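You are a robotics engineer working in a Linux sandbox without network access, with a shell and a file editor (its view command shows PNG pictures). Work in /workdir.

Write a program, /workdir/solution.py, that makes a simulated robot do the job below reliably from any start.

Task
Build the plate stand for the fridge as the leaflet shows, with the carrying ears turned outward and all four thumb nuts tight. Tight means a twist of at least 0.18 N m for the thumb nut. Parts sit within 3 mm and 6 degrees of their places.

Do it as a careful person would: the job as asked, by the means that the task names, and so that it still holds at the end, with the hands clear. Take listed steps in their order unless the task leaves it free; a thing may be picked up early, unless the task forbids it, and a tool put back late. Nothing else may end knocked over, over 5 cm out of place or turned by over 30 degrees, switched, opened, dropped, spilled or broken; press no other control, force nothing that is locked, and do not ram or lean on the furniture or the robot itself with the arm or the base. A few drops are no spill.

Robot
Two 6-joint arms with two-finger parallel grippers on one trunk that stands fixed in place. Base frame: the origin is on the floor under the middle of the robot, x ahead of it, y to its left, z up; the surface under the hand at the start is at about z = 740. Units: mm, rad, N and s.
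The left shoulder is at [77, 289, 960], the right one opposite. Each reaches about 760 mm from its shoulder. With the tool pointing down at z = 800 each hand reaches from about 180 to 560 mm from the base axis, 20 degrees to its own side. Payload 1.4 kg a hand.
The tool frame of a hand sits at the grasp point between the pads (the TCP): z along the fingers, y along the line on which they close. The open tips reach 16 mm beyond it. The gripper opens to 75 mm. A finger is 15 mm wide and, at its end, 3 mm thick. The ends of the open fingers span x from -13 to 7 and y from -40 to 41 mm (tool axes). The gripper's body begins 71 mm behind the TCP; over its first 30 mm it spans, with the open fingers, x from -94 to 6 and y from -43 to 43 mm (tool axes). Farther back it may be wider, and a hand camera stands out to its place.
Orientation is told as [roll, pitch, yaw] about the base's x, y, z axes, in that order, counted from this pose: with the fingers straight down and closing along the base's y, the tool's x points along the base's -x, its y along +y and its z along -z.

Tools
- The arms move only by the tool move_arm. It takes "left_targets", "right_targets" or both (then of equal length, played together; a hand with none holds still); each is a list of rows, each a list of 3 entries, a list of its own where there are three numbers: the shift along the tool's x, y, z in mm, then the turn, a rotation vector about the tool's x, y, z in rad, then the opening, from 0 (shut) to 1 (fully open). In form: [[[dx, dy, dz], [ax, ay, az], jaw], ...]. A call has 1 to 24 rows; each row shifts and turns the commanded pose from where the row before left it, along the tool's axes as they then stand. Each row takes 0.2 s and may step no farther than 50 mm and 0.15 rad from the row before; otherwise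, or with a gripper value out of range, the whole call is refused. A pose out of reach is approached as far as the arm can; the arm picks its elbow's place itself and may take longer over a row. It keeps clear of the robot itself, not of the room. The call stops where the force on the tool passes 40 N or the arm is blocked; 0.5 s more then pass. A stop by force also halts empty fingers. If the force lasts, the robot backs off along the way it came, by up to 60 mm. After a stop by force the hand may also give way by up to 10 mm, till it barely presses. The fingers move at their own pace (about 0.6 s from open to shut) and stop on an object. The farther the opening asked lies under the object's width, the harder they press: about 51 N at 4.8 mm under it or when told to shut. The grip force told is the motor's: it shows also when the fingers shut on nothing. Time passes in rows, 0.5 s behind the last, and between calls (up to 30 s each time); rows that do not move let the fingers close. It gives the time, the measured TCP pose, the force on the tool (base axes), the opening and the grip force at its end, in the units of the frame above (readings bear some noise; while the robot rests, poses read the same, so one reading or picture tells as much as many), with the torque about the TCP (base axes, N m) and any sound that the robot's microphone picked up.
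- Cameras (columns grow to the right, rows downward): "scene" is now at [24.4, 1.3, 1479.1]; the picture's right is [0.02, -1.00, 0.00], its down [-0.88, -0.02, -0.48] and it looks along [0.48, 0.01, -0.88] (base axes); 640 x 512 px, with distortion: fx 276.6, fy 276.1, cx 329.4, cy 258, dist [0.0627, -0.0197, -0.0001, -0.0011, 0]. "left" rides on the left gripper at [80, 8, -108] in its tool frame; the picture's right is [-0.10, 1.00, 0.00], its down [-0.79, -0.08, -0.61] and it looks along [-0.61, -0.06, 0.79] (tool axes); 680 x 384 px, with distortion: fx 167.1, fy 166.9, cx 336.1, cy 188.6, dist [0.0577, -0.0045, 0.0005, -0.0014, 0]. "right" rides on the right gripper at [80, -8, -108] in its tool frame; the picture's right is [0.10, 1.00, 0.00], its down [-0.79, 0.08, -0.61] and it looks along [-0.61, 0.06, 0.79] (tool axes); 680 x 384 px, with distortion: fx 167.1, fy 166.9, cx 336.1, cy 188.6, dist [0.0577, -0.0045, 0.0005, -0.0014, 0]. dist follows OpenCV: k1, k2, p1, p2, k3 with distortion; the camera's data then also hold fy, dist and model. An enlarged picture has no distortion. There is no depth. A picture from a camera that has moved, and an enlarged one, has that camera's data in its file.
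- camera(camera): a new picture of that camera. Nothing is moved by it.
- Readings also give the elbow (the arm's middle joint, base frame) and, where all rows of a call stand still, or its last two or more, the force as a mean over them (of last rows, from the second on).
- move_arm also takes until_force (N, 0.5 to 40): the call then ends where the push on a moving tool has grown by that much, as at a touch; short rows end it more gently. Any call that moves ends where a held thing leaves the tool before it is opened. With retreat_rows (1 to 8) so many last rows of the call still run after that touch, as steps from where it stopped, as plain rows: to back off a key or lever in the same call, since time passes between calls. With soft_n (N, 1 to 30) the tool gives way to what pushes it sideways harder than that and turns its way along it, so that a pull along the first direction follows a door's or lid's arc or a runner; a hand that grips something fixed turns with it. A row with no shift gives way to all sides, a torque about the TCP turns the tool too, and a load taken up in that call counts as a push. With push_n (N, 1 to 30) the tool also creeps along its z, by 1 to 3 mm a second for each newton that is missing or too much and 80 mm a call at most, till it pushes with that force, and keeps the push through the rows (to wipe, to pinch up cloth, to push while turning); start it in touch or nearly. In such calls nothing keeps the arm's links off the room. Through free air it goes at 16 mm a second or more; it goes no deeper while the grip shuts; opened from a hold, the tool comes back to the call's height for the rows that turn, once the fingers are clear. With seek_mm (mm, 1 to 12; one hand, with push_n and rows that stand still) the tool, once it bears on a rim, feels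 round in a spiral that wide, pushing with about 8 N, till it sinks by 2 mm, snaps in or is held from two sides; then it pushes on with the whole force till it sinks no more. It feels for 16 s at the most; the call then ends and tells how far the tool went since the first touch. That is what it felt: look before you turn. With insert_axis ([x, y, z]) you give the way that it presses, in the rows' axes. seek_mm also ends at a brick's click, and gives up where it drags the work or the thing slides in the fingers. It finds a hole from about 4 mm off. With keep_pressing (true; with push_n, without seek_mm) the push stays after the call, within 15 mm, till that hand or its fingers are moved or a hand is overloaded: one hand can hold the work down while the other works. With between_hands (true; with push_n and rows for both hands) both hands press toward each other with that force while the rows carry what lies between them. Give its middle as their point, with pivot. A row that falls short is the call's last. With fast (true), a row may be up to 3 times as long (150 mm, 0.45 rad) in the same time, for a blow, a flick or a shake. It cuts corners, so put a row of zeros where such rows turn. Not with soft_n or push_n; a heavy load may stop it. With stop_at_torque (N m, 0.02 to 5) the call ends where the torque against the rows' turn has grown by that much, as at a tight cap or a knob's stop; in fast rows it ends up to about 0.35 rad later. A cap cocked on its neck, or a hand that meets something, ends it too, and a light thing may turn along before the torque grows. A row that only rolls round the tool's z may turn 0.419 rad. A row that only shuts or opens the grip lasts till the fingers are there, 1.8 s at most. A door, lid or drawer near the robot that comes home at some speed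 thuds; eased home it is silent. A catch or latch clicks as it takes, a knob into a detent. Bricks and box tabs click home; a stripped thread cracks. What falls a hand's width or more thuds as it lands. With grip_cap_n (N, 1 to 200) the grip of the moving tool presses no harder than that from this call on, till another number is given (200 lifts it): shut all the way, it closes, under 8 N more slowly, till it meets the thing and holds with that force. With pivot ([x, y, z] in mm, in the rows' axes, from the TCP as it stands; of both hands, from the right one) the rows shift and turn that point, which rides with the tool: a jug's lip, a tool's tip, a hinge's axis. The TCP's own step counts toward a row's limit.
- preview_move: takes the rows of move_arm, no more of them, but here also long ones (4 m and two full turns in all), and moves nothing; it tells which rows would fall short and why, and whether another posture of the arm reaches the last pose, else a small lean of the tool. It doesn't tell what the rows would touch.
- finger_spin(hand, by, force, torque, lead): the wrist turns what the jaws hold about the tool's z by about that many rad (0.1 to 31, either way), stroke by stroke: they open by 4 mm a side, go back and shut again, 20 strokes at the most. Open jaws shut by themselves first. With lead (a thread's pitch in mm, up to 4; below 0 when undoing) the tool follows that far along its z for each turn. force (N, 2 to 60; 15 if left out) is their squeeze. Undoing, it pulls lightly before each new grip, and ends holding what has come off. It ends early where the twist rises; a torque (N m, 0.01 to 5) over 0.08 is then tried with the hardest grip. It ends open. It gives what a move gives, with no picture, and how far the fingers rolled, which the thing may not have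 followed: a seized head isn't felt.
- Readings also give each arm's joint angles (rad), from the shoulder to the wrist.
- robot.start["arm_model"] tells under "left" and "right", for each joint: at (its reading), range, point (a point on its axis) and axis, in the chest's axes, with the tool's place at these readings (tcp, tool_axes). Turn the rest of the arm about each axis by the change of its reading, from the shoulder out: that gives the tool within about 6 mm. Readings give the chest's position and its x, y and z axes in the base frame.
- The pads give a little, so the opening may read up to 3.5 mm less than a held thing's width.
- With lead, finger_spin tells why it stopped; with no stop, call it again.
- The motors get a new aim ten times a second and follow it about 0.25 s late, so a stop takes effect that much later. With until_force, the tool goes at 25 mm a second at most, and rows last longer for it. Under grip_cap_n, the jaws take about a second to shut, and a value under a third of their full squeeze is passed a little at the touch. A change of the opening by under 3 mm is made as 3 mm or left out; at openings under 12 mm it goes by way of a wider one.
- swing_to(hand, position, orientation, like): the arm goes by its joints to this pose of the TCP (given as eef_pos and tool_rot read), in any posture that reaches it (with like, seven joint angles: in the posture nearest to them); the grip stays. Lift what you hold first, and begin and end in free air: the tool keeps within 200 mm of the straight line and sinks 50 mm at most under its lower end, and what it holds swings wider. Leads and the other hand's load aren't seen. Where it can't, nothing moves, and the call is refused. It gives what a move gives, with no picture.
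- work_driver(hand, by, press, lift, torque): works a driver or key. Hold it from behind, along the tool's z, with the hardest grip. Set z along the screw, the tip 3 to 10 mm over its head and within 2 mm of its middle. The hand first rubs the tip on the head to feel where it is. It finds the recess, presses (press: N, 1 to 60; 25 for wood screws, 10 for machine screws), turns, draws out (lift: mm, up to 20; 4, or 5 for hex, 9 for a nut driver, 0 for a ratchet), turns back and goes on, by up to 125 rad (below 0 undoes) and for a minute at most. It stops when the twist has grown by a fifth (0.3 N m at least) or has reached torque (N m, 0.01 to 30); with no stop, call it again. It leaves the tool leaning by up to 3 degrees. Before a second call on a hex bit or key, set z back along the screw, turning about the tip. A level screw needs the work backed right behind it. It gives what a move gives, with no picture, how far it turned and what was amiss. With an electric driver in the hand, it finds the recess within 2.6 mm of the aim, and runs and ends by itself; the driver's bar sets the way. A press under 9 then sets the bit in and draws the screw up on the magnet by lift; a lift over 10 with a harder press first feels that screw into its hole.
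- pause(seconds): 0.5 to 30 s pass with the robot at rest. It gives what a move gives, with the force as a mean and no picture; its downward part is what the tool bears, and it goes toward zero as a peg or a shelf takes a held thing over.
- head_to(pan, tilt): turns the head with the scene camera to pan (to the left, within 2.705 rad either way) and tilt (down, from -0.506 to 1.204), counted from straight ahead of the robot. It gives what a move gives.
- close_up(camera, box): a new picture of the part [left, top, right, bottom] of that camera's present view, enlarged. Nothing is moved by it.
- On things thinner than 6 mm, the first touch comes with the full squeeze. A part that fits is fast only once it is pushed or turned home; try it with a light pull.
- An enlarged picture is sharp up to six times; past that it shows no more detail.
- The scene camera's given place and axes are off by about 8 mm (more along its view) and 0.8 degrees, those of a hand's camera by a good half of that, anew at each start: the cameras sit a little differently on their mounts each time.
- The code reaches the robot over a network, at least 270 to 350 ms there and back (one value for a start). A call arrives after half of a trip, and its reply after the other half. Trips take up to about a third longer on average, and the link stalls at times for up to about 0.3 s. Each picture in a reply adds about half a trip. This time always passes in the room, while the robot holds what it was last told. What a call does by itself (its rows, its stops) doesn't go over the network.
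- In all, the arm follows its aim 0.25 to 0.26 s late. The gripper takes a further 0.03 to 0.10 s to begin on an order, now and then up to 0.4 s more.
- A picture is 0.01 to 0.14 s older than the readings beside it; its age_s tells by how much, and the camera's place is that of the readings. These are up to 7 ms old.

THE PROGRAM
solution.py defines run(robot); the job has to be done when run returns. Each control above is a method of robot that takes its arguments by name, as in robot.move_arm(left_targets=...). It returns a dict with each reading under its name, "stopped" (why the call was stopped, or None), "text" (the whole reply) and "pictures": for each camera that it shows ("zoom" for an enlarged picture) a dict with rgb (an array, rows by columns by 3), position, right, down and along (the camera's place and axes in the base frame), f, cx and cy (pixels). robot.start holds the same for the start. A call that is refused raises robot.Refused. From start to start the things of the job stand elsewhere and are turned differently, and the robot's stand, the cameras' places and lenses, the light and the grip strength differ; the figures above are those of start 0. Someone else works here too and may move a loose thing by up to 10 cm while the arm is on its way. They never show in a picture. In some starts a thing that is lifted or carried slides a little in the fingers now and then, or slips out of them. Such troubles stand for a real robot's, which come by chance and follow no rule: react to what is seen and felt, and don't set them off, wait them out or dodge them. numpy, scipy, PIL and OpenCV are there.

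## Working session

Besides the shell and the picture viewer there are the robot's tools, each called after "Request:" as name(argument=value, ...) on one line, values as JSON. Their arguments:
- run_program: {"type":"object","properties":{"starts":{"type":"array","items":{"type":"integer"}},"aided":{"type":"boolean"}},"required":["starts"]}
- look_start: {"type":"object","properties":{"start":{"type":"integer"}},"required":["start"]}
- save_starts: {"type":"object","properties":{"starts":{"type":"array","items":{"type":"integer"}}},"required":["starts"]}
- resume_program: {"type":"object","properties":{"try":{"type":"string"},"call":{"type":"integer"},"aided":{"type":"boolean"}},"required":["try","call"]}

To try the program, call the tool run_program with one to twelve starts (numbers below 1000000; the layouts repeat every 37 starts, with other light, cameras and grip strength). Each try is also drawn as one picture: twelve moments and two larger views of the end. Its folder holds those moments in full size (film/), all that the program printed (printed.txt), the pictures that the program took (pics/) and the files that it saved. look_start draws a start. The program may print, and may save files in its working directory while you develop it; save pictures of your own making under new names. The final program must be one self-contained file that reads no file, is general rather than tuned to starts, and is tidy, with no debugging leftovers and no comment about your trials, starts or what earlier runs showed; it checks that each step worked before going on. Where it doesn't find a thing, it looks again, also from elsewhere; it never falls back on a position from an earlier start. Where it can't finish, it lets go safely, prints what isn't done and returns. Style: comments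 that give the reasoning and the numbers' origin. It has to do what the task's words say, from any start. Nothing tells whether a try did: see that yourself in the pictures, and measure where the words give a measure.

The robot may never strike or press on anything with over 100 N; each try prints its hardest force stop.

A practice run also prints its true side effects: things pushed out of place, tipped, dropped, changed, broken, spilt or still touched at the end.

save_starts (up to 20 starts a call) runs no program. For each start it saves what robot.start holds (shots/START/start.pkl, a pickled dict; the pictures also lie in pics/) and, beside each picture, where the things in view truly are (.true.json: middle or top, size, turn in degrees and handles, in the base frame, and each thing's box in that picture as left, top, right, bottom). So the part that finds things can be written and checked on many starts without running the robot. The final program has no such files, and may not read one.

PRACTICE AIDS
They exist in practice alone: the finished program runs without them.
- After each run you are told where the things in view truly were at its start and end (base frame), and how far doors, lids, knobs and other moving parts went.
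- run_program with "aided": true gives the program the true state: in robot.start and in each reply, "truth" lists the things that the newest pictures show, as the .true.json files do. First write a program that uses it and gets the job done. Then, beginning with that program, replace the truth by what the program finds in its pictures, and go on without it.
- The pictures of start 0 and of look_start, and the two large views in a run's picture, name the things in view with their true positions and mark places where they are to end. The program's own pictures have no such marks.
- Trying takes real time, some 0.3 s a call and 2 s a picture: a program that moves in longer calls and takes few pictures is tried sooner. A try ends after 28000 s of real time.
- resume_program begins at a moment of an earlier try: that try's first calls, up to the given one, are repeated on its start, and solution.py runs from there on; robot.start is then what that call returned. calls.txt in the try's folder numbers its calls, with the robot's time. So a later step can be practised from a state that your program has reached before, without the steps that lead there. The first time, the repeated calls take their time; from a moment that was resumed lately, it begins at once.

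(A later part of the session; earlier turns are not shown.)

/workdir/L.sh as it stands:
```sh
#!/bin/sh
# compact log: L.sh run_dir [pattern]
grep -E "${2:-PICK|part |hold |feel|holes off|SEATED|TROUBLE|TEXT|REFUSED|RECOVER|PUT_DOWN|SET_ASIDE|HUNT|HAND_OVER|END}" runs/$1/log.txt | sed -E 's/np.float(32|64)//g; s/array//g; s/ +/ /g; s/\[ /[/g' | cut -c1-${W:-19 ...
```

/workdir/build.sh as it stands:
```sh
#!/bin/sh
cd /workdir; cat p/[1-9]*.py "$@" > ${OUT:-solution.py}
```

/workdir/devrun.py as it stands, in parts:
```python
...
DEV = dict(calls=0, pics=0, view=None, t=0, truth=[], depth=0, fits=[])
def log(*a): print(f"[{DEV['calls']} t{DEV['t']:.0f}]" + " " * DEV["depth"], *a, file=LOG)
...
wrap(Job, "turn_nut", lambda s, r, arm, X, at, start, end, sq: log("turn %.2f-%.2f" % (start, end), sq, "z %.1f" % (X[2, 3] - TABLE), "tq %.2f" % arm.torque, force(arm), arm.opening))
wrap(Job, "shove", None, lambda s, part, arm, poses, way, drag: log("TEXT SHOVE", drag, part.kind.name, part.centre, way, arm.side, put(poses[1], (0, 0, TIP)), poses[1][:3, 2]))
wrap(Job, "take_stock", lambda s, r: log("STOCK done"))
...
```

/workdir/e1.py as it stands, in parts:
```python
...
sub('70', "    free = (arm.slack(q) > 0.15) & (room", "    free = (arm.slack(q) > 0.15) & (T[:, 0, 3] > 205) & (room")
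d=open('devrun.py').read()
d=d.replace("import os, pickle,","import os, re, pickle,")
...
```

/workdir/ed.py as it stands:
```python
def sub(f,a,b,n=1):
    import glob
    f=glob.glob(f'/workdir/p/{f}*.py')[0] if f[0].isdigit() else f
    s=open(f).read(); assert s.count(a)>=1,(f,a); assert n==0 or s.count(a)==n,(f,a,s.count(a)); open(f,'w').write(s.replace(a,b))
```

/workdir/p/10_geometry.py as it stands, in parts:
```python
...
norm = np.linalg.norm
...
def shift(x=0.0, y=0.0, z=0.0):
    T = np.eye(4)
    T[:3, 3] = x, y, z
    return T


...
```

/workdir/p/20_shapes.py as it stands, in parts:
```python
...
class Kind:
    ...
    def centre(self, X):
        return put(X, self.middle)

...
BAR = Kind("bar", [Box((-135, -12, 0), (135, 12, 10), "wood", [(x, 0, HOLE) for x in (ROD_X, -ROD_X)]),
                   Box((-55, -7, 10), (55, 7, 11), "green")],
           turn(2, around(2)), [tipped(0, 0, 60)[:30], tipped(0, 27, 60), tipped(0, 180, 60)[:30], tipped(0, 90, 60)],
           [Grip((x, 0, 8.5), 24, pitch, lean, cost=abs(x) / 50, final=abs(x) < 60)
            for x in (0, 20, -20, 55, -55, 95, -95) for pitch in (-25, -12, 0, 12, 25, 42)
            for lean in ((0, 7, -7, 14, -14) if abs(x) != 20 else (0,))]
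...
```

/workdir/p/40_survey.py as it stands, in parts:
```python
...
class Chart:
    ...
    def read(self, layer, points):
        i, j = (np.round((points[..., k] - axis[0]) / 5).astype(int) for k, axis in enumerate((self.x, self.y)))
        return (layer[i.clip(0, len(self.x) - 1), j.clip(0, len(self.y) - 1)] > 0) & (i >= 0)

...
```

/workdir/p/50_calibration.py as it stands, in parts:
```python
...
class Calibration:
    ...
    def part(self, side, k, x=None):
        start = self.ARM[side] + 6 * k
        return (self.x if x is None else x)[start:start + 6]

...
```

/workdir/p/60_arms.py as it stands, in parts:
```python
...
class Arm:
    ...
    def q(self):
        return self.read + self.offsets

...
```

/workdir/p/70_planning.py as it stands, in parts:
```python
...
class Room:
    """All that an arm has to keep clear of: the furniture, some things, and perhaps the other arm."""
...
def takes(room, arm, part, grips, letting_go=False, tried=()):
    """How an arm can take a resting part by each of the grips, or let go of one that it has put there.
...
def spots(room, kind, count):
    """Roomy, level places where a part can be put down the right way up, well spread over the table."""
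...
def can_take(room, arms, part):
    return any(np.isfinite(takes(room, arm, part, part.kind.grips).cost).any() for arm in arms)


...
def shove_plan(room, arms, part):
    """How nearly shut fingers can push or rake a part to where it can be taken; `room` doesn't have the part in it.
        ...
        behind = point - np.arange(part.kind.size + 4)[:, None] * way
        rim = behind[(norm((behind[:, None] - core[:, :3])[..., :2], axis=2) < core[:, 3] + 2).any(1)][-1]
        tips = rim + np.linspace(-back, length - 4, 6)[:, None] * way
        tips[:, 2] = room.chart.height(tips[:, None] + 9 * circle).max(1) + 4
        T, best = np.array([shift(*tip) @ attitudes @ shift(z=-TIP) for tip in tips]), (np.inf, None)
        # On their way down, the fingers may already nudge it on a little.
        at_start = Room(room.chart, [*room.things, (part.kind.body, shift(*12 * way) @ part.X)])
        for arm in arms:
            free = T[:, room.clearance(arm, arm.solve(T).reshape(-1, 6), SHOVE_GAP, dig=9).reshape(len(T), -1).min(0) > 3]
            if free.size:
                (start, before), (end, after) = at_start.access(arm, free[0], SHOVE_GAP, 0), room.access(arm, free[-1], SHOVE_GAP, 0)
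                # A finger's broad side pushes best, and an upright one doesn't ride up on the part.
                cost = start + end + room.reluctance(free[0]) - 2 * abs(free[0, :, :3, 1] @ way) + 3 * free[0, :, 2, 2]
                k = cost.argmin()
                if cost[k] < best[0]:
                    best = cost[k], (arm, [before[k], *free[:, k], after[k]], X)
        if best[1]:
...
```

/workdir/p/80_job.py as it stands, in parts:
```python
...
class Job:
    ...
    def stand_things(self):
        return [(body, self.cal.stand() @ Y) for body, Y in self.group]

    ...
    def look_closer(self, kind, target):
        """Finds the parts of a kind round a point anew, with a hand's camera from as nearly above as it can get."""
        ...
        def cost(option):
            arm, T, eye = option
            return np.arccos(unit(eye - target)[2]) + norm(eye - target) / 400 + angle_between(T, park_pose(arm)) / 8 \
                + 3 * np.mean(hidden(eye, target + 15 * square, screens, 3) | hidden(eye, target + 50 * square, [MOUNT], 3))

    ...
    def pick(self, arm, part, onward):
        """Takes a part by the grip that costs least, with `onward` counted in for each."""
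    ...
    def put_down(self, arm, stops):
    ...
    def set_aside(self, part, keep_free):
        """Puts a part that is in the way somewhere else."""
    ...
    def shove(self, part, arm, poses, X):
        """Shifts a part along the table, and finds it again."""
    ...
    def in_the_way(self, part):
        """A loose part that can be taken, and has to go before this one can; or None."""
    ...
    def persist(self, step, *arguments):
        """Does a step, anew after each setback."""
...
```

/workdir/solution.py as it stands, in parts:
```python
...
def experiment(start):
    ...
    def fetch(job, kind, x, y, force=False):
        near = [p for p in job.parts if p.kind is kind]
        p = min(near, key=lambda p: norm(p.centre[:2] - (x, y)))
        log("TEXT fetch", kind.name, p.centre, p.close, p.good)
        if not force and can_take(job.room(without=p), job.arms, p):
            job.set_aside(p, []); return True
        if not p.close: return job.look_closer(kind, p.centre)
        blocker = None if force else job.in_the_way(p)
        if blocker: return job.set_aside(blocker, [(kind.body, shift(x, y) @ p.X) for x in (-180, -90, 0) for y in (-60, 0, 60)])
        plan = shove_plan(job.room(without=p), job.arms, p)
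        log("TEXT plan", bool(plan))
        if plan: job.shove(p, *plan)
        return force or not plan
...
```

```bash
cd /workdir; export OMP_NUM_THREADS=1; python - <<'E'
exec(open('ed.py').read())
sub('70','.min(0) > 3]','.min(0) > 2]')
s=open('devrun.py').read()
s=s.replace('lambda s, part, arm, poses, way, drag: log("TEXT SHOVE", drag, part.kind.name, part.centre, way, arm.side','lambda s, part, arm, poses, X: log("TEXT SHOVE", part.kind.name, part.centre, part.kind.centre(X), arm.side')
open('devrun.py','w').write(s)
E
cat > exp7.py <<'E'


def experiment(start):
    TODO = {21: [(BAR, 170, 248)], 13: [(BAR, 680, 400)]}
    def fetch(job, kind, x, y, force=False):
        near = [p for p in job.parts if p.kind is kind]
        p = min(near, key=lambda p: norm(p.centre[:2] - (x, y)))
        log("TEXT fetch", kind.name, p.centre, p.close, p.good)
        if not force and can_take(job.room(without=p), job.arms, p):
            arm = min(job.arms, key=lambda a: takes(job.room(without=p), a, p, kind.grips).cost.min())
            job.pick(arm, p, np.zeros(len(kind.grips)))
            log("TEXT GOT", kind.name)
            job.put_down(arm, [(spot, 0.0) for spot in spots(job.room(), kind, 40)] + [(p, 30.0)])
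            return True
        if not p.close: return job.look_closer(kind, p.centre)
        blocker = None if force else job.in_the_way(p)
        if blocker: return job.set_aside(blocker, [(kind.body, shift(x, y) @ p.X) for x in (-180, -90, 0) for y in (-60, 0, 60)])
        plan = shove_plan(job.room(without=p), job.arms, p)
        log("TEXT plan", bool(plan))
        if plan: job.shove(p, *plan)
        return force or not plan
    def assemble(job):
        todo = TODO.get(start % 37)
        if not todo:
            ranks = []
            for p in job.parts:
                room = Room(job.chart, job.stand_things() + [q.thing for q in job.parts if q is not p and norm(q.centre - p.centre) < 45])
                ranks.append((min(takes(room, a, p, p.kind.grips).cost.min() for a in job.arms) + 8 * (1 - p.good), p))
            ranks.sort(key=lambda r: -r[0]); log("TEXT ranks", [(round(c, 1), p.kind.name, p.centre.round()) for c, p in ranks[:4]])
            todo = [(p.kind, *p.centre[:2]) for _, p in ranks[:3]]
        for item in todo:
            if DEV["calls"] > 62: break
            for _ in range(6):
                if job.persist(fetch, job, *item): break
    Job.assemble = assemble
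    DEV["cap"] = 95
E
./build.sh devrun.py exp7.py; timeout 100 python t_shove.py 21 2>&1 | tail -14
```

```text
take [np.float64(inf), np.float64(inf)] None
[(array([168., 248.]), array([ 0.77, -0.64]), 70), (array([168., 248.]), array([0.94, 0.34]), 35), (array([168., 248.]), array([0.17, 0.98]), 110), (array([168., 248.]), array([ 0.94, -0.34]), 35), (array([168., 248.]), array([1., 0.]), 35), (array([168., 248.]), array([0.5 , 0.87]), 70), (array([168., 248.]), array([ 0.5 , -0.87]), 70)] 5.637844562530518
29.536969900131226
left [202.59 248.   748.  ] 90.0 [[ 0.    1.   -0.  ]
 [ 0.7  -0.   -0.72]
 [-0.72  0.   -0.7 ]] [[193.22 248.   789.29]
 [146.59 248.   744.  ]
 [154.39 248.   744.  ]
 [162.19 248.   744.  ]
 [169.99 248.   744.  ]
 [177.79 248.   752.  ]
 [185.59 248.   752.  ]
 [232.22 248.   797.29]]
 look take [np.float64(5.597496739127041), np.float64(13.024088573892653)]
```

Request:
run_program(starts=[58,50,39,42,44,46,48,51,54,56,59,60])

```text
start 58: the program ran to its end; ended at 125 s after 32 calls; force stops 0; side effects: none; picture: runs/030_start58/film.png
truly, at the start (base frame, mm): plate stand base middle [404.0, 25.0, 836.0], turned -92.0 degrees; plate ring middle [238.0, -222.0, 755.0], turned -95.0 degrees; plate bar middle [170.0, 248.0, 751.0], turned 89.0 degrees; plate bar middle [376.0, 318.0, 762.0], turned -91.0 degrees; plate bar middle [430.0, 317.0, 762.0], turned -91.0 degrees; plate bar middle [561.0, 350.0, 746.0], turned 87.0 degrees; carrying ear middle [238.0, 392.0, 764.0], turned -91.0 degrees; carrying ear middle [264.0, 223.0, 764.0], turned 89.0 degrees; short sleeve middle [568.0, -140.0, 769.0], turned 173.0 degrees; long sleeve middle [485.0, -199.0, 787.0], turned -90.0 degrees; short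 sleeve middle [481.0, -139.0, 769.0], turned 178.0 degrees; long sleeve middle [485.0, -253.0, 787.0], turned -90.0 degrees; short sleeve middle [511.0, -87.0, 769.0], turned -156.0 degrees; long sleeve middle [485.0, -307.0, 787.0], turned -90.0 degrees; short sleeve middle [569.0, -363.0, 769.0], turned -118.0 degrees; long sleeve middle [485.0, -361.0, 787.0], turned -90.0 degrees
truly, at the end (base frame, mm): plate stand base middle [404.0, 25.0, 836.0], turned -92.0 degrees; plate ring middle [238.0, -222.0, 755.0], turned -95.0 degrees; plate bar middle [170.0, 248.0, 751.0], turned 89.0 degrees; plate bar middle [376.0, 318.0, 762.0], turned -91.0 degrees; plate bar middle [430.0, 317.0, 762.0], turned -91.0 degrees; plate bar middle [561.0, 350.0, 746.0], turned 87.0 degrees; carrying ear middle [238.0, 392.0, 764.0], turned -91.0 degrees; carrying ear middle [264.0, 223.0, 764.0], turned 89.0 degrees; short sleeve middle [568.0, -140.0, 769.0], turned 173.0 degrees; long sleeve middle [485.0, -199.0, 787.0], turned -90.0 degrees; short sleeve middle [481.0, -139.0, 769.0], turned 178.0 degrees; long sleeve middle [485.0, -253.0, 787.0], turned -90.0 degrees; short sleeve middle [511.0, -87.0, 769.0], turned -156.0 degrees; long sleeve middle [485.0, -307.0, 787.0], turned -90.0 degrees; short sleeve middle [569.0, -363.0, 769.0], turned -118.0 degrees; long sleeve middle [485.0, -361.0, 787.0], turned -90.0 degrees
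The plate stand is built, and its four thumb nuts are tight.

start 50: the program ran to its end; ended at 206 s after 66 calls; force stops 0; side effects: none; picture: runs/030_start50/film.png
truly, at the start (base frame, mm): plate stand base middle [441.0, 54.0, 836.0], turned 162.0 degrees; plate ring middle [347.0, -223.0, 755.0], turned -2.0 degrees; plate bar middle [464.0, 387.0, 762.0], turned -85.0 degrees; plate bar middle [518.0, 391.0, 762.0], turned -85.0 degrees; plate bar middle [572.0, 396.0, 762.0], turned -85.0 degrees; plate bar middle [707.0, 448.0, 746.0], turned 120.0 degrees; carrying ear middle [393.0, 373.0, 764.0], turned -59.0 degrees; carrying ear middle [378.0, 223.0, 753.0], turned -157.0 degrees; short sleeve middle [656.0, -100.0, 769.0], turned -170.0 degrees; long sleeve middle [585.0, -149.0, 787.0], turned -90.0 degrees; short sleeve middle [636.0, -47.0, 769.0], turned 96.0 degrees; long sleeve middle [585.0, -203.0, 787.0], turned -90.0 degrees; short sleeve middle [544.0, -257.0, 777.0], turned -62.0 degrees; long sleeve middle [585.0, -257.0, 787.0], turned -90.0 degrees; short sleeve middle [525.0, -311.0, 777.0], turned -90.0 degrees; long sleeve middle [585.0, -311.0, 787.0], turned -90.0 degrees
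truly, at the end (base frame, mm): plate stand base middle [441.0, 54.0, 836.0], turned 162.0 degrees; plate ring middle [347.0, -223.0, 755.0], turned -2.0 degrees; plate bar middle [464.0, 387.0, 762.0], turned -85.0 degrees; plate bar middle [518.0, 391.0, 762.0], turned -85.0 degrees; plate bar middle [572.0, 396.0, 762.0], turned -85.0 degrees; plate bar middle [268.0, 485.0, 746.0], turned -90.0 degrees; carrying ear middle [393.0, 373.0, 764.0], turned -59.0 degrees; carrying ear middle [378.0, 223.0, 753.0], turned -157.0 degrees; short sleeve middle [656.0, -100.0, 769.0], turned -170.0 degrees; long sleeve middle [585.0, -149.0, 787.0], turned -90.0 degrees; short sleeve middle [636.0, -47.0, 769.0], turned 96.0 degrees; long sleeve middle [585.0, -203.0, 787.0], turned -90.0 degrees; short sleeve middle [544.0, -257.0, 777.0], turned -62.0 degrees; long sleeve middle [585.0, -257.0, 787.0], turned -90.0 degrees; short sleeve middle [525.0, -311.0, 777.0], turned -90.0 degrees; long sleeve middle [585.0, -311.0, 787.0], turned -90.0 degrees
The plate stand is built, and its four thumb nuts are tight.

start 39: the program ran to its end; ended at 217 s after 72 calls; force stops 0; side effects: none; picture: runs/030_start39/film.png
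truly, at the start (base frame, mm): plate stand base middle [444.0, 104.0, 836.0], turned -166.0 degrees; plate ring middle [278.0, -230.0, 755.0], turned -1.0 degrees; plate bar middle [404.0, 446.0, 762.0], turned -78.0 degrees; plate bar middle [456.0, 457.0, 762.0], turned -78.0 degrees; plate bar middle [509.0, 468.0, 762.0], turned -78.0 degrees; plate bar middle [562.0, 479.0, 762.0], turned -78.0 degrees; carrying ear middle [292.0, 447.0, 762.0], turned -126.0 degrees; carrying ear middle [333.0, 292.0, 756.0], turned -12.0 degrees; short sleeve middle [577.0, -28.0, 769.0], turned 37.0 degrees; long sleeve middle [535.0, -99.0, 787.0], turned -90.0 degrees; short sleeve middle [647.0, -157.0, 769.0], turned -152.0 degrees; long sleeve middle [535.0, -153.0, 787.0], turned -90.0 degrees; short sleeve middle [715.0, -127.0, 769.0], turned 153.0 degrees; long sleeve middle [535.0, -207.0, 787.0], turned -90.0 degrees; short sleeve middle [652.0, -204.0, 769.0], turned -15.0 degrees; long sleeve middle [535.0, -261.0, 787.0], turned -90.0 degrees
truly, at the end (base frame, mm): plate stand base middle [444.0, 104.0, 836.0], turned -166.0 degrees; plate ring middle [278.0, -230.0, 755.0], turned -1.0 degrees; plate bar middle [404.0, 446.0, 762.0], turned -78.0 degrees; plate bar middle [456.0, 457.0, 762.0], turned -78.0 degrees; plate bar middle [509.0, 468.0, 762.0], turned -78.0 degrees; plate bar middle [562.0, 479.0, 762.0], turned -78.0 degrees; carrying ear middle [292.0, 447.0, 762.0], turned -127.0 degrees; carrying ear middle [392.0, 248.0, 748.0], turned 0.0 degrees; short sleeve middle [577.0, -28.0, 769.0], turned 37.0 degrees; long sleeve middle [535.0, -99.0, 787.0], turned -90.0 degrees; short sleeve middle [647.0, -157.0, 769.0], turned -152.0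 degrees; long sleeve middle [535.0, -153.0, 787.0], turned -90.0 degrees; short sleeve middle [715.0, -127.0, 769.0], turned 153.0 degrees; long sleeve middle [535.0, -207.0, 787.0], turned -90.0 degrees; short sleeve middle [652.0, -204.0, 769.0], turned -15.0 degrees; long sleeve middle [535.0, -261.0, 787.0], turned -90.0 degrees
The plate stand is built, and its four thumb nuts are tight.

start 42: the program ran to its end; ended at 184 s after 71 calls; force stops 0; side effects: none; picture: runs/030_start42/film.png
truly, at the start (base frame, mm): plate stand base middle [371.0, -28.0, 836.0], turned -6.0 degrees; plate ring middle [258.0, -422.0, 755.0], turned -44.0 degrees; plate bar middle [321.0, 298.0, 762.0], turned -89.0 degrees; plate bar middle [375.0, 299.0, 762.0], turned -89.0 degrees; plate bar middle [429.0, 300.0, 762.0], turned -89.0 degrees; plate bar middle [522.0, 287.0, 746.0], turned -88.0 degrees; carrying ear middle [234.0, 369.0, 764.0], turned -89.0 degrees; carrying ear middle [236.0, 225.0, 764.0], turned -89.0 degrees; short sleeve middle [530.0, -167.0, 769.0], turned 21.0 degrees; long sleeve middle [480.0, -255.0, 787.0], turned -89.0 degrees; short sleeve middle [478.0, -170.0, 769.0], turned 156.0 degrees; long sleeve middle [481.0, -309.0, 787.0], turned -89.0 degrees; short sleeve middle [636.0, -358.0, 769.0], turned 66.0 degrees; long sleeve middle [482.0, -363.0, 787.0], turned -89.0 degrees; short sleeve middle [571.0, -408.0, 769.0], turned 0.0 degrees; long sleeve middle [483.0, -417.0, 787.0], turned -89.0 degrees
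truly, at the end (base frame, mm): plate stand base middle [371.0, -28.0, 836.0], turned -6.0 degrees; plate ring middle [258.0, -422.0, 755.0], turned -44.0 degrees; plate bar middle [320.0, 298.0, 762.0], turned -89.0 degrees; plate bar middle [374.0, 299.0, 762.0], turned -89.0 degrees; plate bar middle [428.0, 300.0, 762.0], turned -89.0 degrees; plate bar middle [548.0, 232.0, 746.0], turned -91.0 degrees; carrying ear middle [395.0, 484.0, 751.0], turned 150.0 degrees; carrying ear middle [406.0, 105.0, 748.0], turned -1.0 degrees; short sleeve middle [530.0, -167.0, 769.0], turned 21.0 degrees; long sleeve middle [480.0, -255.0, 787.0], turned -89.0 degrees; short sleeve middle [478.0, -170.0, 769.0], turned 156.0 degrees; long sleeve middle [481.0, -309.0, 787.0], turned -89.0 degrees; short sleeve middle [636.0, -358.0, 769.0], turned 66.0 degrees; long sleeve middle [482.0, -363.0, 787.0], turned -89.0 degrees; short sleeve middle [571.0, -408.0, 769.0], turned 0.0 degrees; long sleeve middle [483.0, -417.0, 787.0], turned -89.0 degrees
The plate stand is built, and its four thumb nuts are tight.

start 44: the program ran to its end; ended at 229 s after 78 calls; force stops 0; side effects: none; picture: runs/030_start44/film.png
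truly, at the start (base frame, mm): plate stand base middle [490.0, -62.0, 836.0], turned 167.0 degrees; plate ring middle [347.0, -504.0, 754.0], turned -31.0 degrees; plate bar middle [439.0, 233.0, 762.0], turned -95.0 degrees; plate bar middle [493.0, 228.0, 762.0], turned -95.0 degrees; plate bar middle [547.0, 224.0, 762.0], turned -95.0 degrees; plate bar middle [600.0, 219.0, 762.0], turned -95.0 degrees; carrying ear middle [360.0, 313.0, 764.0], turned -95.0 degrees; carrying ear middle [348.0, 156.0, 764.0], turned 113.0 degrees; short sleeve middle [647.0, -325.0, 769.0], turned -123.0 degrees; long sleeve middle [585.0, -299.0, 787.0], turned -90.0 degrees; short sleeve middle [551.0, -320.0, 777.0], turned 166.0 degrees; long sleeve middle [585.0, -353.0, 787.0], turned -90.0 degrees; short sleeve middle [525.0, -407.0, 777.0], turned -90.0 degrees; long sleeve middle [585.0, -407.0, 787.0], turned -90.0 degrees; short sleeve middle [705.0, -420.0, 769.0], turned -72.0 degrees; long sleeve middle [585.0, -461.0, 787.0], turned -90.0 degrees
truly, at the end (base frame, mm): plate stand base middle [490.0, -62.0, 836.0], turned 167.0 degrees; plate ring middle [305.0, -182.0, 747.0], turned 13.0 degrees; plate bar middle [439.0, 233.0, 762.0], turned -95.0 degrees; plate bar middle [493.0, 228.0, 762.0], turned -95.0 degrees; plate bar middle [546.0, 224.0, 762.0], turned -95.0 degrees; plate bar middle [263.0, 62.0, 746.0], turned -90.0 degrees; carrying ear middle [360.0, 313.0, 764.0], turned -95.0 degrees; carrying ear middle [273.0, 407.0, 748.0], turned -119.0 degrees; short sleeve middle [647.0, -325.0, 769.0], turned -123.0 degrees; long sleeve middle [585.0, -299.0, 787.0], turned -90.0 degrees; short sleeve middle [551.0, -320.0, 777.0], turned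 166.0 degrees; long sleeve middle [585.0, -353.0, 787.0], turned -90.0 degrees; short sleeve middle [525.0, -407.0, 777.0], turned -90.0 degrees; long sleeve middle [585.0, -407.0, 787.0], turned -90.0 degrees; short sleeve middle [705.0, -420.0, 769.0], turned -72.0 degrees; long sleeve middle [585.0, -461.0, 787.0], turned -90.0 degrees
The plate stand is built, and its four thumb nuts are tight.

start 46: the program ran to its end; ended at 239 s after 80 calls; force stops 0; side effects: none; picture: runs/030_start46/film.png
truly, at the start (base frame, mm): plate stand base middle [410.0, -39.0, 836.0], turned -88.0 degrees; plate ring middle [245.0, -275.0, 755.0], turned 19.0 degrees; plate bar middle [329.0, 291.0, 762.0], turned -85.0 degrees; plate bar middle [382.0, 296.0, 762.0], turned -85.0 degrees; plate bar middle [436.0, 301.0, 762.0], turned -85.0 degrees; plate bar middle [490.0, 306.0, 762.0], turned -85.0 degrees; carrying ear middle [216.0, 367.0, 764.0], turned 144.0 degrees; carrying ear middle [259.0, 140.0, 755.0], turned 4.0 degrees; short sleeve middle [437.0, -296.0, 777.0], turned -9.0 degrees; long sleeve middle [485.0, -249.0, 787.0], turned -90.0 degrees; short sleeve middle [619.0, -267.0, 769.0], turned 172.0 degrees; long sleeve middle [485.0, -303.0, 787.0], turned -90.0 degrees; short sleeve middle [662.0, -344.0, 769.0], turned 149.0 degrees; long sleeve middle [485.0, -357.0, 787.0], turned -90.0 degrees; short sleeve middle [564.0, -385.0, 769.0], turned -140.0 degrees; long sleeve middle [485.0, -411.0, 787.0], turned -90.0 degrees
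truly, at the end (base frame, mm): plate stand base middle [410.0, -39.0, 836.0], turned -88.0 degrees; plate ring middle [245.0, -275.0, 755.0], turned 19.0 degrees; plate bar middle [329.0, 291.0, 762.0], turned -85.0 degrees; plate bar middle [382.0, 296.0, 762.0], turned -85.0 degrees; plate bar middle [436.0, 301.0, 762.0], turned -85.0 degrees; plate bar middle [490.0, 306.0, 762.0], turned -85.0 degrees; carrying ear middle [258.0, 56.0, 748.0], turned 89.0 degrees; carrying ear middle [554.0, 369.0, 748.0], turned 89.0 degrees; short sleeve middle [437.0, -296.0, 777.0], turned -9.0 degrees; long sleeve middle [485.0, -249.0, 787.0], turned -90.0 degrees; short sleeve middle [619.0, -267.0, 769.0], turned 172.0 degrees; long sleeve middle [485.0, -303.0, 787.0], turned -90.0 degrees; short sleeve middle [662.0, -344.0, 769.0], turned 149.0 degrees; long sleeve middle [485.0, -357.0, 787.0], turned -90.0 degrees; short sleeve middle [564.0, -385.0, 769.0], turned -140.0 degrees; long sleeve middle [485.0, -411.0, 787.0], turned -90.0 degrees
The plate stand is built, and its four thumb nuts are tight.

start 48: the program ran to its end; ended at 218 s after 79 calls; force stops 0; side effects: none; picture: runs/030_start48/film.png
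truly, at the start (base frame, mm): plate stand base middle [346.0, 107.0, 836.0], turned -166.0 degrees; plate ring middle [237.0, -199.0, 755.0], turned 93.0 degrees; plate bar middle [337.0, 472.0, 762.0], turned -89.0 degrees; plate bar middle [400.0, 438.0, 762.0], turned -88.0 degrees; plate bar middle [454.0, 440.0, 762.0], turned -88.0 degrees; plate bar middle [508.0, 442.0, 762.0], turned -88.0 degrees; carrying ear middle [241.0, 498.0, 764.0], turned 110.0 degrees; carrying ear middle [256.0, 336.0, 764.0], turned 46.0 degrees; short sleeve middle [609.0, -162.0, 769.0], turned 43.0 degrees; long sleeve middle [486.0, -103.0, 787.0], turned -92.0 degrees; short sleeve middle [458.0, -35.0, 748.0], turned -2.0 degrees; long sleeve middle [484.0, -157.0, 787.0], turned -92.0 degrees; short sleeve middle [422.0, -209.0, 777.0], turned -92.0 degrees; long sleeve middle [482.0, -211.0, 787.0], turned -92.0 degrees; short sleeve middle [550.0, -203.0, 769.0], turned 148.0 degrees; long sleeve middle [480.0, -265.0, 787.0], turned -92.0 degrees
truly, at the end (base frame, mm): plate stand base middle [346.0, 107.0, 836.0], turned -166.0 degrees; plate ring middle [237.0, -199.0, 755.0], turned 93.0 degrees; plate bar middle [337.0, 472.0, 762.0], turned -89.0 degrees; plate bar middle [400.0, 438.0, 762.0], turned -88.0 degrees; plate bar middle [454.0, 440.0, 762.0], turned -88.0 degrees; plate bar middle [508.0, 442.0, 762.0], turned -88.0 degrees; carrying ear middle [441.0, 264.0, 748.0], turned 0.0 degrees; carrying ear middle [309.0, 227.0, 748.0], turned 29.0 degrees; short sleeve middle [609.0, -162.0, 769.0], turned 43.0 degrees; long sleeve middle [486.0, -103.0, 787.0], turned -92.0 degrees; short sleeve middle [458.0, -35.0, 748.0], turned -2.0 degrees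; long sleeve middle [484.0, -157.0, 787.0], turned -92.0 degrees; short sleeve middle [422.0, -209.0, 777.0], turned -92.0 degrees; long sleeve middle [482.0, -211.0, 787.0], turned -92.0 degrees; short sleeve middle [550.0, -203.0, 769.0], turned 148.0 degrees; long sleeve middle [480.0, -265.0, 787.0], turned -92.0 degrees
The plate stand is built, and its four thumb nuts are tight.

start 51: the program ran to its end; ended at 200 s after 71 calls; force stops 0; side effects: none; picture: runs/030_start51/film.png
truly, at the start (base frame, mm): plate stand base middle [411.0, -61.0, 836.0], turned -157.0 degrees; plate ring middle [257.0, -352.0, 755.0], turned -90.0 degrees; plate bar middle [324.0, 280.0, 762.0], turned -83.0 degrees; plate bar middle [378.0, 287.0, 762.0], turned -83.0 degrees; plate bar middle [431.0, 293.0, 762.0], turned -83.0 degrees; plate bar middle [485.0, 300.0, 762.0], turned -83.0 degrees; carrying ear middle [235.0, 308.0, 764.0], turned 167.0 degrees; carrying ear middle [229.0, 139.0, 758.0], turned 53.0 degrees; short sleeve middle [581.0, -281.0, 769.0], turned -109.0 degrees; long sleeve middle [486.0, -250.0, 787.0], turned -90.0 degrees; short sleeve middle [442.0, -187.0, 748.0], turned -179.0 degrees; long sleeve middle [486.0, -304.0, 787.0], turned -90.0 degrees; short sleeve middle [440.0, -340.0, 777.0], turned 111.0 degrees; long sleeve middle [487.0, -358.0, 787.0], turned -90.0 degrees; short sleeve middle [654.0, -386.0, 769.0], turned 16.0 degrees; long sleeve middle [487.0, -412.0, 787.0], turned -90.0 degrees
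truly, at the end (base frame, mm): plate stand base middle [411.0, -61.0, 836.0], turned -157.0 degrees; plate ring middle [257.0, -353.0, 755.0], turned -90.0 degrees; plate bar middle [324.0, 280.0, 762.0], turned -83.0 degrees; plate bar middle [378.0, 287.0, 762.0], turned -83.0 degrees; plate bar middle [431.0, 293.0, 762.0], turned -83.0 degrees; plate bar middle [485.0, 299.0, 762.0], turned -83.0 degrees; carrying ear middle [235.0, 308.0, 764.0], turned 167.0 degrees; carrying ear middle [271.0, 91.0, 748.0], turned 0.0 degrees; short sleeve middle [581.0, -281.0, 769.0], turned -109.0 degrees; long sleeve middle [486.0, -250.0, 787.0], turned -90.0 degrees; short sleeve middle [291.0, 1.0, 769.0], turned -52.0 degrees; long sleeve middle [486.0, -304.0, 787.0], turned -90.0 degrees; short sleeve middle [440.0, -340.0, 777.0], turned 111.0 degrees; long sleeve middle [487.0, -358.0, 787.0], turned -90.0 degrees; short sleeve middle [654.0, -386.0, 769.0], turned 16.0 degrees; long sleeve middle [487.0, -412.0, 787.0], turned -90.0 degrees
The plate stand is built, and its four thumb nuts are tight.

start 54: the program ran to its end; ended at 250 s after 70 calls; force stops 0; side effects: none; picture: runs/030_start54/film.png
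truly, at the start (base frame, mm): plate stand base middle [414.0, 71.0, 836.0], turned -10.0 degrees; plate ring middle [335.0, -235.0, 755.0], turned 1.0 degrees; plate bar middle [384.0, 414.0, 762.0], turned -78.0 degrees; plate bar middle [437.0, 426.0, 762.0], turned -78.0 degrees; plate bar middle [490.0, 437.0, 762.0], turned -78.0 degrees; plate bar middle [543.0, 449.0, 762.0], turned -78.0 degrees; carrying ear middle [285.0, 467.0, 764.0], turned -78.0 degrees; carrying ear middle [305.0, 305.0, 763.0], turned 131.0 degrees; short sleeve middle [586.0, -175.0, 769.0], turned -103.0 degrees; long sleeve middle [535.0, -149.0, 787.0], turned -90.0 degrees; short sleeve middle [475.0, -203.0, 777.0], turned -90.0 degrees; long sleeve middle [535.0, -203.0, 787.0], turned -90.0 degrees; short sleeve middle [593.0, -220.0, 769.0], turned -46.0 degrees; long sleeve middle [535.0, -257.0, 787.0], turned -90.0 degrees; short sleeve middle [501.0, -240.0, 777.0], turned -55.0 degrees; long sleeve middle [535.0, -311.0, 787.0], turned -90.0 degrees
truly, at the end (base frame, mm): plate stand base middle [414.0, 71.0, 836.0], turned -10.0 degrees; plate ring middle [335.0, -235.0, 755.0], turned 1.0 degrees; plate bar middle [384.0, 414.0, 762.0], turned -78.0 degrees; plate bar middle [437.0, 426.0, 762.0], turned -78.0 degrees; plate bar middle [490.0, 437.0, 762.0], turned -78.0 degrees; plate bar middle [543.0, 449.0, 762.0], turned -78.0 degrees; carrying ear middle [285.0, 467.0, 764.0], turned -78.0 degrees; carrying ear middle [305.0, 305.0, 763.0], turned 131.0 degrees; short sleeve middle [586.0, -175.0, 769.0], turned -103.0 degrees; long sleeve middle [535.0, -149.0, 787.0], turned -90.0 degrees; short sleeve middle [475.0, -203.0, 777.0], turned -90.0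 degrees; long sleeve middle [535.0, -203.0, 787.0], turned -90.0 degrees; short sleeve middle [593.0, -220.0, 769.0], turned -46.0 degrees; long sleeve middle [535.0, -257.0, 787.0], turned -90.0 degrees; short sleeve middle [501.0, -240.0, 777.0], turned -55.0 degrees; long sleeve middle [261.0, -83.0, 779.0], turned 164.0 degrees
The plate stand is built, and its four thumb nuts are tight.

start 56: the program ran to its end; ended at 221 s after 77 calls; force stops 0; side effects: none; picture: runs/030_start56/film.png
truly, at the start (base frame, mm): plate stand base middle [324.0, 112.0, 836.0], turned 3.0 degrees; plate ring middle [255.0, -200.0, 755.0], turned -90.0 degrees; plate bar middle [320.0, 445.0, 762.0], turned -93.0 degrees; plate bar middle [374.0, 442.0, 762.0], turned -93.0 degrees; plate bar middle [480.0, 507.0, 761.0], turned 79.0 degrees; plate bar middle [555.0, 463.0, 746.0], turned 88.0 degrees; carrying ear middle [238.0, 522.0, 764.0], turned -93.0 degrees; carrying ear middle [210.0, 304.0, 754.0], turned 2.0 degrees; short sleeve middle [453.0, -84.0, 777.0], turned 85.0 degrees; long sleeve middle [485.0, -99.0, 787.0], turned -90.0 degrees; short sleeve middle [426.0, 3.0, 769.0], turned -62.0 degrees; long sleeve middle [485.0, -153.0, 787.0], turned -90.0 degrees; short sleeve middle [563.0, -218.0, 769.0], turned -104.0 degrees; long sleeve middle [485.0, -207.0, 787.0], turned -90.0 degrees; short sleeve middle [425.0, -261.0, 777.0], turned -90.0 degrees; long sleeve middle [485.0, -261.0, 787.0], turned -90.0 degrees
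truly, at the end (base frame, mm): plate stand base middle [324.0, 112.0, 836.0], turned 3.0 degrees; plate ring middle [255.0, -200.0, 755.0], turned -90.0 degrees; plate bar middle [320.0, 445.0, 762.0], turned -93.0 degrees; plate bar middle [374.0, 442.0, 762.0], turned -93.0 degrees; plate bar middle [480.0, 507.0, 761.0], turned 79.0 degrees; plate bar middle [555.0, 463.0, 746.0], turned 88.0 degrees; carrying ear middle [238.0, 522.0, 764.0], turned -93.0 degrees; carrying ear middle [269.0, 247.0, 748.0], turned 180.0 degrees; short sleeve middle [453.0, -84.0, 777.0], turned 85.0 degrees; long sleeve middle [485.0, -99.0, 787.0], turned -90.0 degrees; short sleeve middle [426.0, 3.0, 769.0], turned -62.0 degrees; long sleeve middle [485.0, -153.0, 787.0], turned -90.0 degrees; short sleeve middle [563.0, -218.0, 769.0], turned -104.0 degrees; long sleeve middle [485.0, -207.0, 787.0], turned -90.0 degrees; short sleeve middle [425.0, -261.0, 777.0], turned -90.0 degrees; long sleeve middle [485.0, -261.0, 787.0], turned -90.0 degrees
The plate stand is built, and its four thumb nuts are tight.

start 59: the program ran to its end; ended at 188 s after 68 calls; force stops 0; side effects: none; picture: runs/030_start59/film.png
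truly, at the start (base frame, mm): plate stand base middle [346.0, 103.0, 836.0], turned -176.0 degrees; plate ring middle [271.0, -305.0, 754.0], turned 137.0 degrees; plate bar middle [348.0, 424.0, 762.0], turned -87.0 degrees; plate bar middle [402.0, 426.0, 762.0], turned -87.0 degrees; plate bar middle [456.0, 429.0, 762.0], turned -87.0 degrees; plate bar middle [600.0, 452.0, 755.0], turned -39.0 degrees; carrying ear middle [216.0, 511.0, 760.0], turned -75.0 degrees; carrying ear middle [252.0, 334.0, 764.0], turned 68.0 degrees; short sleeve middle [451.0, -76.0, 777.0], turned 178.0 degrees; long sleeve middle [485.0, -99.0, 787.0], turned -90.0 degrees; short sleeve middle [460.0, -9.0, 769.0], turned -71.0 degrees; long sleeve middle [485.0, -153.0, 787.0], turned -90.0 degrees; short sleeve middle [593.0, -178.0, 769.0], turned -111.0 degrees; long sleeve middle [485.0, -207.0, 787.0], turned -90.0 degrees; short sleeve middle [613.0, -223.0, 769.0], turned 140.0 degrees; long sleeve middle [485.0, -261.0, 787.0], turned -90.0 degrees
truly, at the end (base frame, mm): plate stand base middle [346.0, 103.0, 836.0], turned -176.0 degrees; plate ring middle [271.0, -305.0, 754.0], turned 137.0 degrees; plate bar middle [348.0, 424.0, 762.0], turned -87.0 degrees; plate bar middle [402.0, 426.0, 762.0], turned -87.0 degrees; plate bar middle [456.0, 429.0, 762.0], turned -87.0 degrees; plate bar middle [401.0, 241.0, 746.0], turned 0.0 degrees; carrying ear middle [215.0, 511.0, 760.0], turned -75.0 degrees; carrying ear middle [283.0, -24.0, 748.0], turned 0.0 degrees; short sleeve middle [451.0, -76.0, 777.0], turned 178.0 degrees; long sleeve middle [485.0, -99.0, 787.0], turned -90.0 degrees; short sleeve middle [460.0, -9.0, 769.0], turned -71.0 degrees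; long sleeve middle [485.0, -153.0, 787.0], turned -90.0 degrees; short sleeve middle [593.0, -178.0, 769.0], turned -111.0 degrees; long sleeve middle [485.0, -207.0, 787.0], turned -90.0 degrees; short sleeve middle [613.0, -223.0, 769.0], turned 140.0 degrees; long sleeve middle [485.0, -261.0, 787.0], turned -90.0 degrees
The plate stand is built, and its four thumb nuts are tight.

start 60: the program ran to its end; ended at 252 s after 80 calls; force stops 0; side effects: none; picture: runs/030_start60/film.png
truly, at the start (base frame, mm): plate stand base middle [386.0, 11.0, 836.0], turned -93.0 degrees; plate ring middle [257.0, -325.0, 755.0], turned 22.0 degrees; plate bar middle [315.0, 326.0, 762.0], turned -95.0 degrees; plate bar middle [368.0, 321.0, 762.0], turned -95.0 degrees; plate bar middle [422.0, 317.0, 762.0], turned -95.0 degrees; plate bar middle [476.0, 312.0, 762.0], turned -95.0 degrees; carrying ear middle [220.0, 395.0, 762.0], turned 135.0 degrees; carrying ear middle [209.0, 191.0, 757.0], turned 56.0 degrees; short sleeve middle [512.0, -116.0, 769.0], turned 34.0 degrees; long sleeve middle [485.0, -199.0, 787.0], turned -90.0 degrees; short sleeve middle [555.0, -267.0, 769.0], turned 116.0 degrees; long sleeve middle [485.0, -253.0, 787.0], turned -90.0 degrees; short sleeve middle [589.0, -330.0, 769.0], turned 168.0 degrees; long sleeve middle [485.0, -307.0, 787.0], turned -90.0 degrees; short sleeve middle [647.0, -299.0, 769.0], turned -97.0 degrees; long sleeve middle [485.0, -361.0, 787.0], turned -90.0 degrees
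truly, at the end (base frame, mm): plate stand base middle [386.0, 11.0, 836.0], turned -93.0 degrees; plate ring middle [257.0, -325.0, 755.0], turned 22.0 degrees; plate bar middle [315.0, 326.0, 762.0], turned -95.0 degrees; plate bar middle [368.0, 321.0, 762.0], turned -95.0 degrees; plate bar middle [422.0, 317.0, 762.0], turned -95.0 degrees; plate bar middle [476.0, 312.0, 762.0], turned -95.0 degrees; carrying ear middle [446.0, 492.0, 748.0], turned -179.0 degrees; carrying ear middle [244.0, -41.0, 748.0], turned -90.0 degrees; short sleeve middle [512.0, -116.0, 769.0], turned 34.0 degrees; long sleeve middle [485.0, -199.0, 787.0], turned -90.0 degrees; short sleeve middle [555.0, -267.0, 769.0], turned 116.0 degrees; long sleeve middle [485.0, -253.0, 787.0], turned -90.0 degrees; short sleeve middle [589.0, -330.0, 769.0], turned 168.0 degrees; long sleeve middle [485.0, -307.0, 787.0], turned -90.0 degrees; short sleeve middle [647.0, -299.0, 769.0], turned -97.0 degrees; long sleeve middle [485.0, -361.0, 787.0], turned -90.0 degrees
The plate stand is built, and its four thumb nuts are tight.
```

```bash
cd /workdir; for d in runs/030_*; do echo == $d $(stat -c '%w' $d/log.txt | cut -c12-19) $(stat -c '%y' $d/log.txt | cut -c12-19) $(tail -1 $d/log.txt) got $(grep -c GOT $d/log.txt); W=200 ./L.sh $(basename $d) "TROUBLE|STRAYED|SHOVE|plan|Traceback|stopped"; done; W=230 ./L.sh 030_start58 "CLOSER|STOCK|TEXT|survey"
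```

```text
== runs/030_start39 23:14:26 23:23:02 [72 t216] END cpu 97 28 pics got 2
[30 t96] TROUBLE in see_part the thumb nut isn't where it was [0.18 0.13 0.52 0.23 0.21 0.22]
[36 t120] TROUBLE in see_part the thumb nut isn't where it was [0.18 0.09 0.4 0.2 0.25 0.25]
== runs/030_start42 23:14:32 23:21:36 [71 t183] END cpu 56 23 pics got 3
== runs/030_start44 23:13:42 23:22:30 [78 t227] END cpu 89 27 pics got 3
[27 t93] TROUBLE in see_part the ring isn't where it was [0.29 0.4 ]
[46 t156] TEXT STRAYED left [0.58 36.25 -31.55 16.66 -6.77 -12.36] [0.14 1.07 0.76 1.16 1.36 -1.52] time: 156.4 | left_eef_pos: [595.5, 232.4, 840.0] | left_contact_force: [2.8, 0.3, 1.2] | right_eef_
== runs/030_start46 23:15:08 23:24:00 [80 t237] END cpu 82 25 pics got 3
[54 t173] TEXT STRAYED left [-0.07 3.54 30.66 -2.45 6.57 -1.68] [1.1 0.81 1.61 0.98 1.76 -0.38] time: 173.1 | left_eef_pos: [245.4, 35.8, 781.6] | left_contact_force: [-0.1, 0.9, 0.9] | right_eef_pos:
== runs/030_start48 23:15:10 23:23:01 [79 t216] END cpu 70 23 pics got 3
[18 t63] TEXT STRAYED right [6.11 25.49 -31.21 19.59 8.21 5.4 ] [1.04 0.53 0.98 1.35 1.67 0.34] time: 62.9 | left_eef_pos: [335.1, 393.6, 1183.1] | left_contact_force: [-0.2, 1.0, -0.5] | right_eef_po
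[40 t122] TEXT STRAYED left [5.9 -30.26 9.08 -13.67 -11.55 -7.05] [1.23 1.2 0.95 0.13 1.61 -0.67] time: 122.2 | left_eef_pos: [316.3, -312.7, 789.7] | left_contact_force: [1.8, -3.5, -0.2] | right_eef
== runs/030_start50 23:14:23 23:22:26 [66 t205] END cpu 87 26 pics got 1
[28 t87] TROUBLE in pick the bar can't be taken as it lies [0.2 0.16 0.19 0.18 0.15 0.33]
[40 t136] TROUBLE in pick the bar isn't in the hand as it should be [0.22 0.18 0.41 0.16 0.3 0.18]
[43 t145] TEXT STRAYED left [56.52 174.78 -208.21 101.2 71.51 26.67] [-0.46 -0.73 2. 0.69 1.38 -0.04] time: 145.1 | left_eef_pos: [309.2, 390.8, 1154.9] | left_contact_force: [0.3, 0.3, 0.9] | right_e
== runs/030_start51 23:14:31 23:21:41 [71 t198] END cpu 59 25 pics got 2
== runs/030_start54 23:13:45 23:23:49 [70 t248] END cpu 123 33 pics got 1
[29 t104] TROUBLE in see_part the long sleeve isn't where it was [0.12 0.13 0.35 0.14 0.13 0.12]
[35 t132] TROUBLE in see_part the long sleeve isn't where it was [0.32 0.12 0.25 0.33 0.11 0.09]
[41 t158] TROUBLE in see_part the long sleeve isn't where it was [0.59 0.08 0.59 0.08 0.11 0.03]
[48 t188] TROUBLE in see_part the long sleeve isn't where it was [0.61 0.2 0.59 0.25 0.08 0.06]
== runs/030_start56 23:15:13 23:23:39 [77 t220] END cpu 85 27 pics got 3
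[53 t156] TEXT move_arm time: 155.9 | left_eef_pos: [298.0, 257.4, 813.0] | left_contact_force: [0.0, 0.3, -0.2] | left_wrist_torque: [0.04, -0.06, 0.01] | left_opening: 0.0 | left_gripper_force: 40.2
[53 t156] TROUBLE in travel a move was stopped: stopped in row 6 (left hand): the held thing left the tool; the commanded pose is now the measured one [0.74 0.74 0.74 0.74 0.74 0.74]
== runs/030_start58 23:13:42 23:20:11 [32 t123] END cpu 86 15 pics got 0
[28 t88] TEXT plan False
== runs/030_start59 23:13:46 23:21:08 [68 t186] END cpu 66 24 pics got 2
[30 t91] TROUBLE in see_part the bar isn't where it was [0.65 0.14 0.28 0.43 0.26 0.27]
[37 t120] TEXT STRAYED left [8.07 24.3 -33.67 7.45 14.92 3.96] [-0.37 1.19 0.71 1.02 1.24 -0.99] time: 120.2 | left_eef_pos: [578.0, 477.8, 795.7] | left_contact_force: [-3.6, -0.7, -0.1] | right_eef_
== runs/030_start60 23:15:08 23:25:07 [80 t251] END cpu 97 27 pics got 3
[28 t94] TROUBLE in see_part the thumb nut isn't where it was [0.22 0.19 0.44 0.34 0.38 0.37]
[8 t12] survey [391.98 19.49] 88 [('ri', 227, -228, 755, 1, 0.9), ('sh', 500, -91, 769, 0, 1.0), ('sh', 470, -144, 769, 0, 0.96), ('sh', 557, -144, 769, 0, 0.96), ('sh', 559, -367, 769, 1, 0.93), ('ba', 416, 311, 761, 0, 0.98), ('
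[28 t88] CLOSER [200. 320. 740.] [('ba', 165, 237, 751, 26, 0.8)]
[28 t88] STOCK done
[28 t88] TEXT fetch bar [165.38 237.63 751.33] True 0.8039970397949219
[28 t88] TEXT plan False
[32 t123] survey [401.9 18.81] 88 [('ri', 233, -226, 755, 1, 0.88), ('sh', 508, -93, 769, 0, 0.98), ('sh', 564, -147, 769, 1, 0.98), ('sh', 478, -146, 769, 1, 0.96), ('sh', 563, -371, 769, 1, 0.95), ('ba', 165, 237, 751, 26, 0.8),
```

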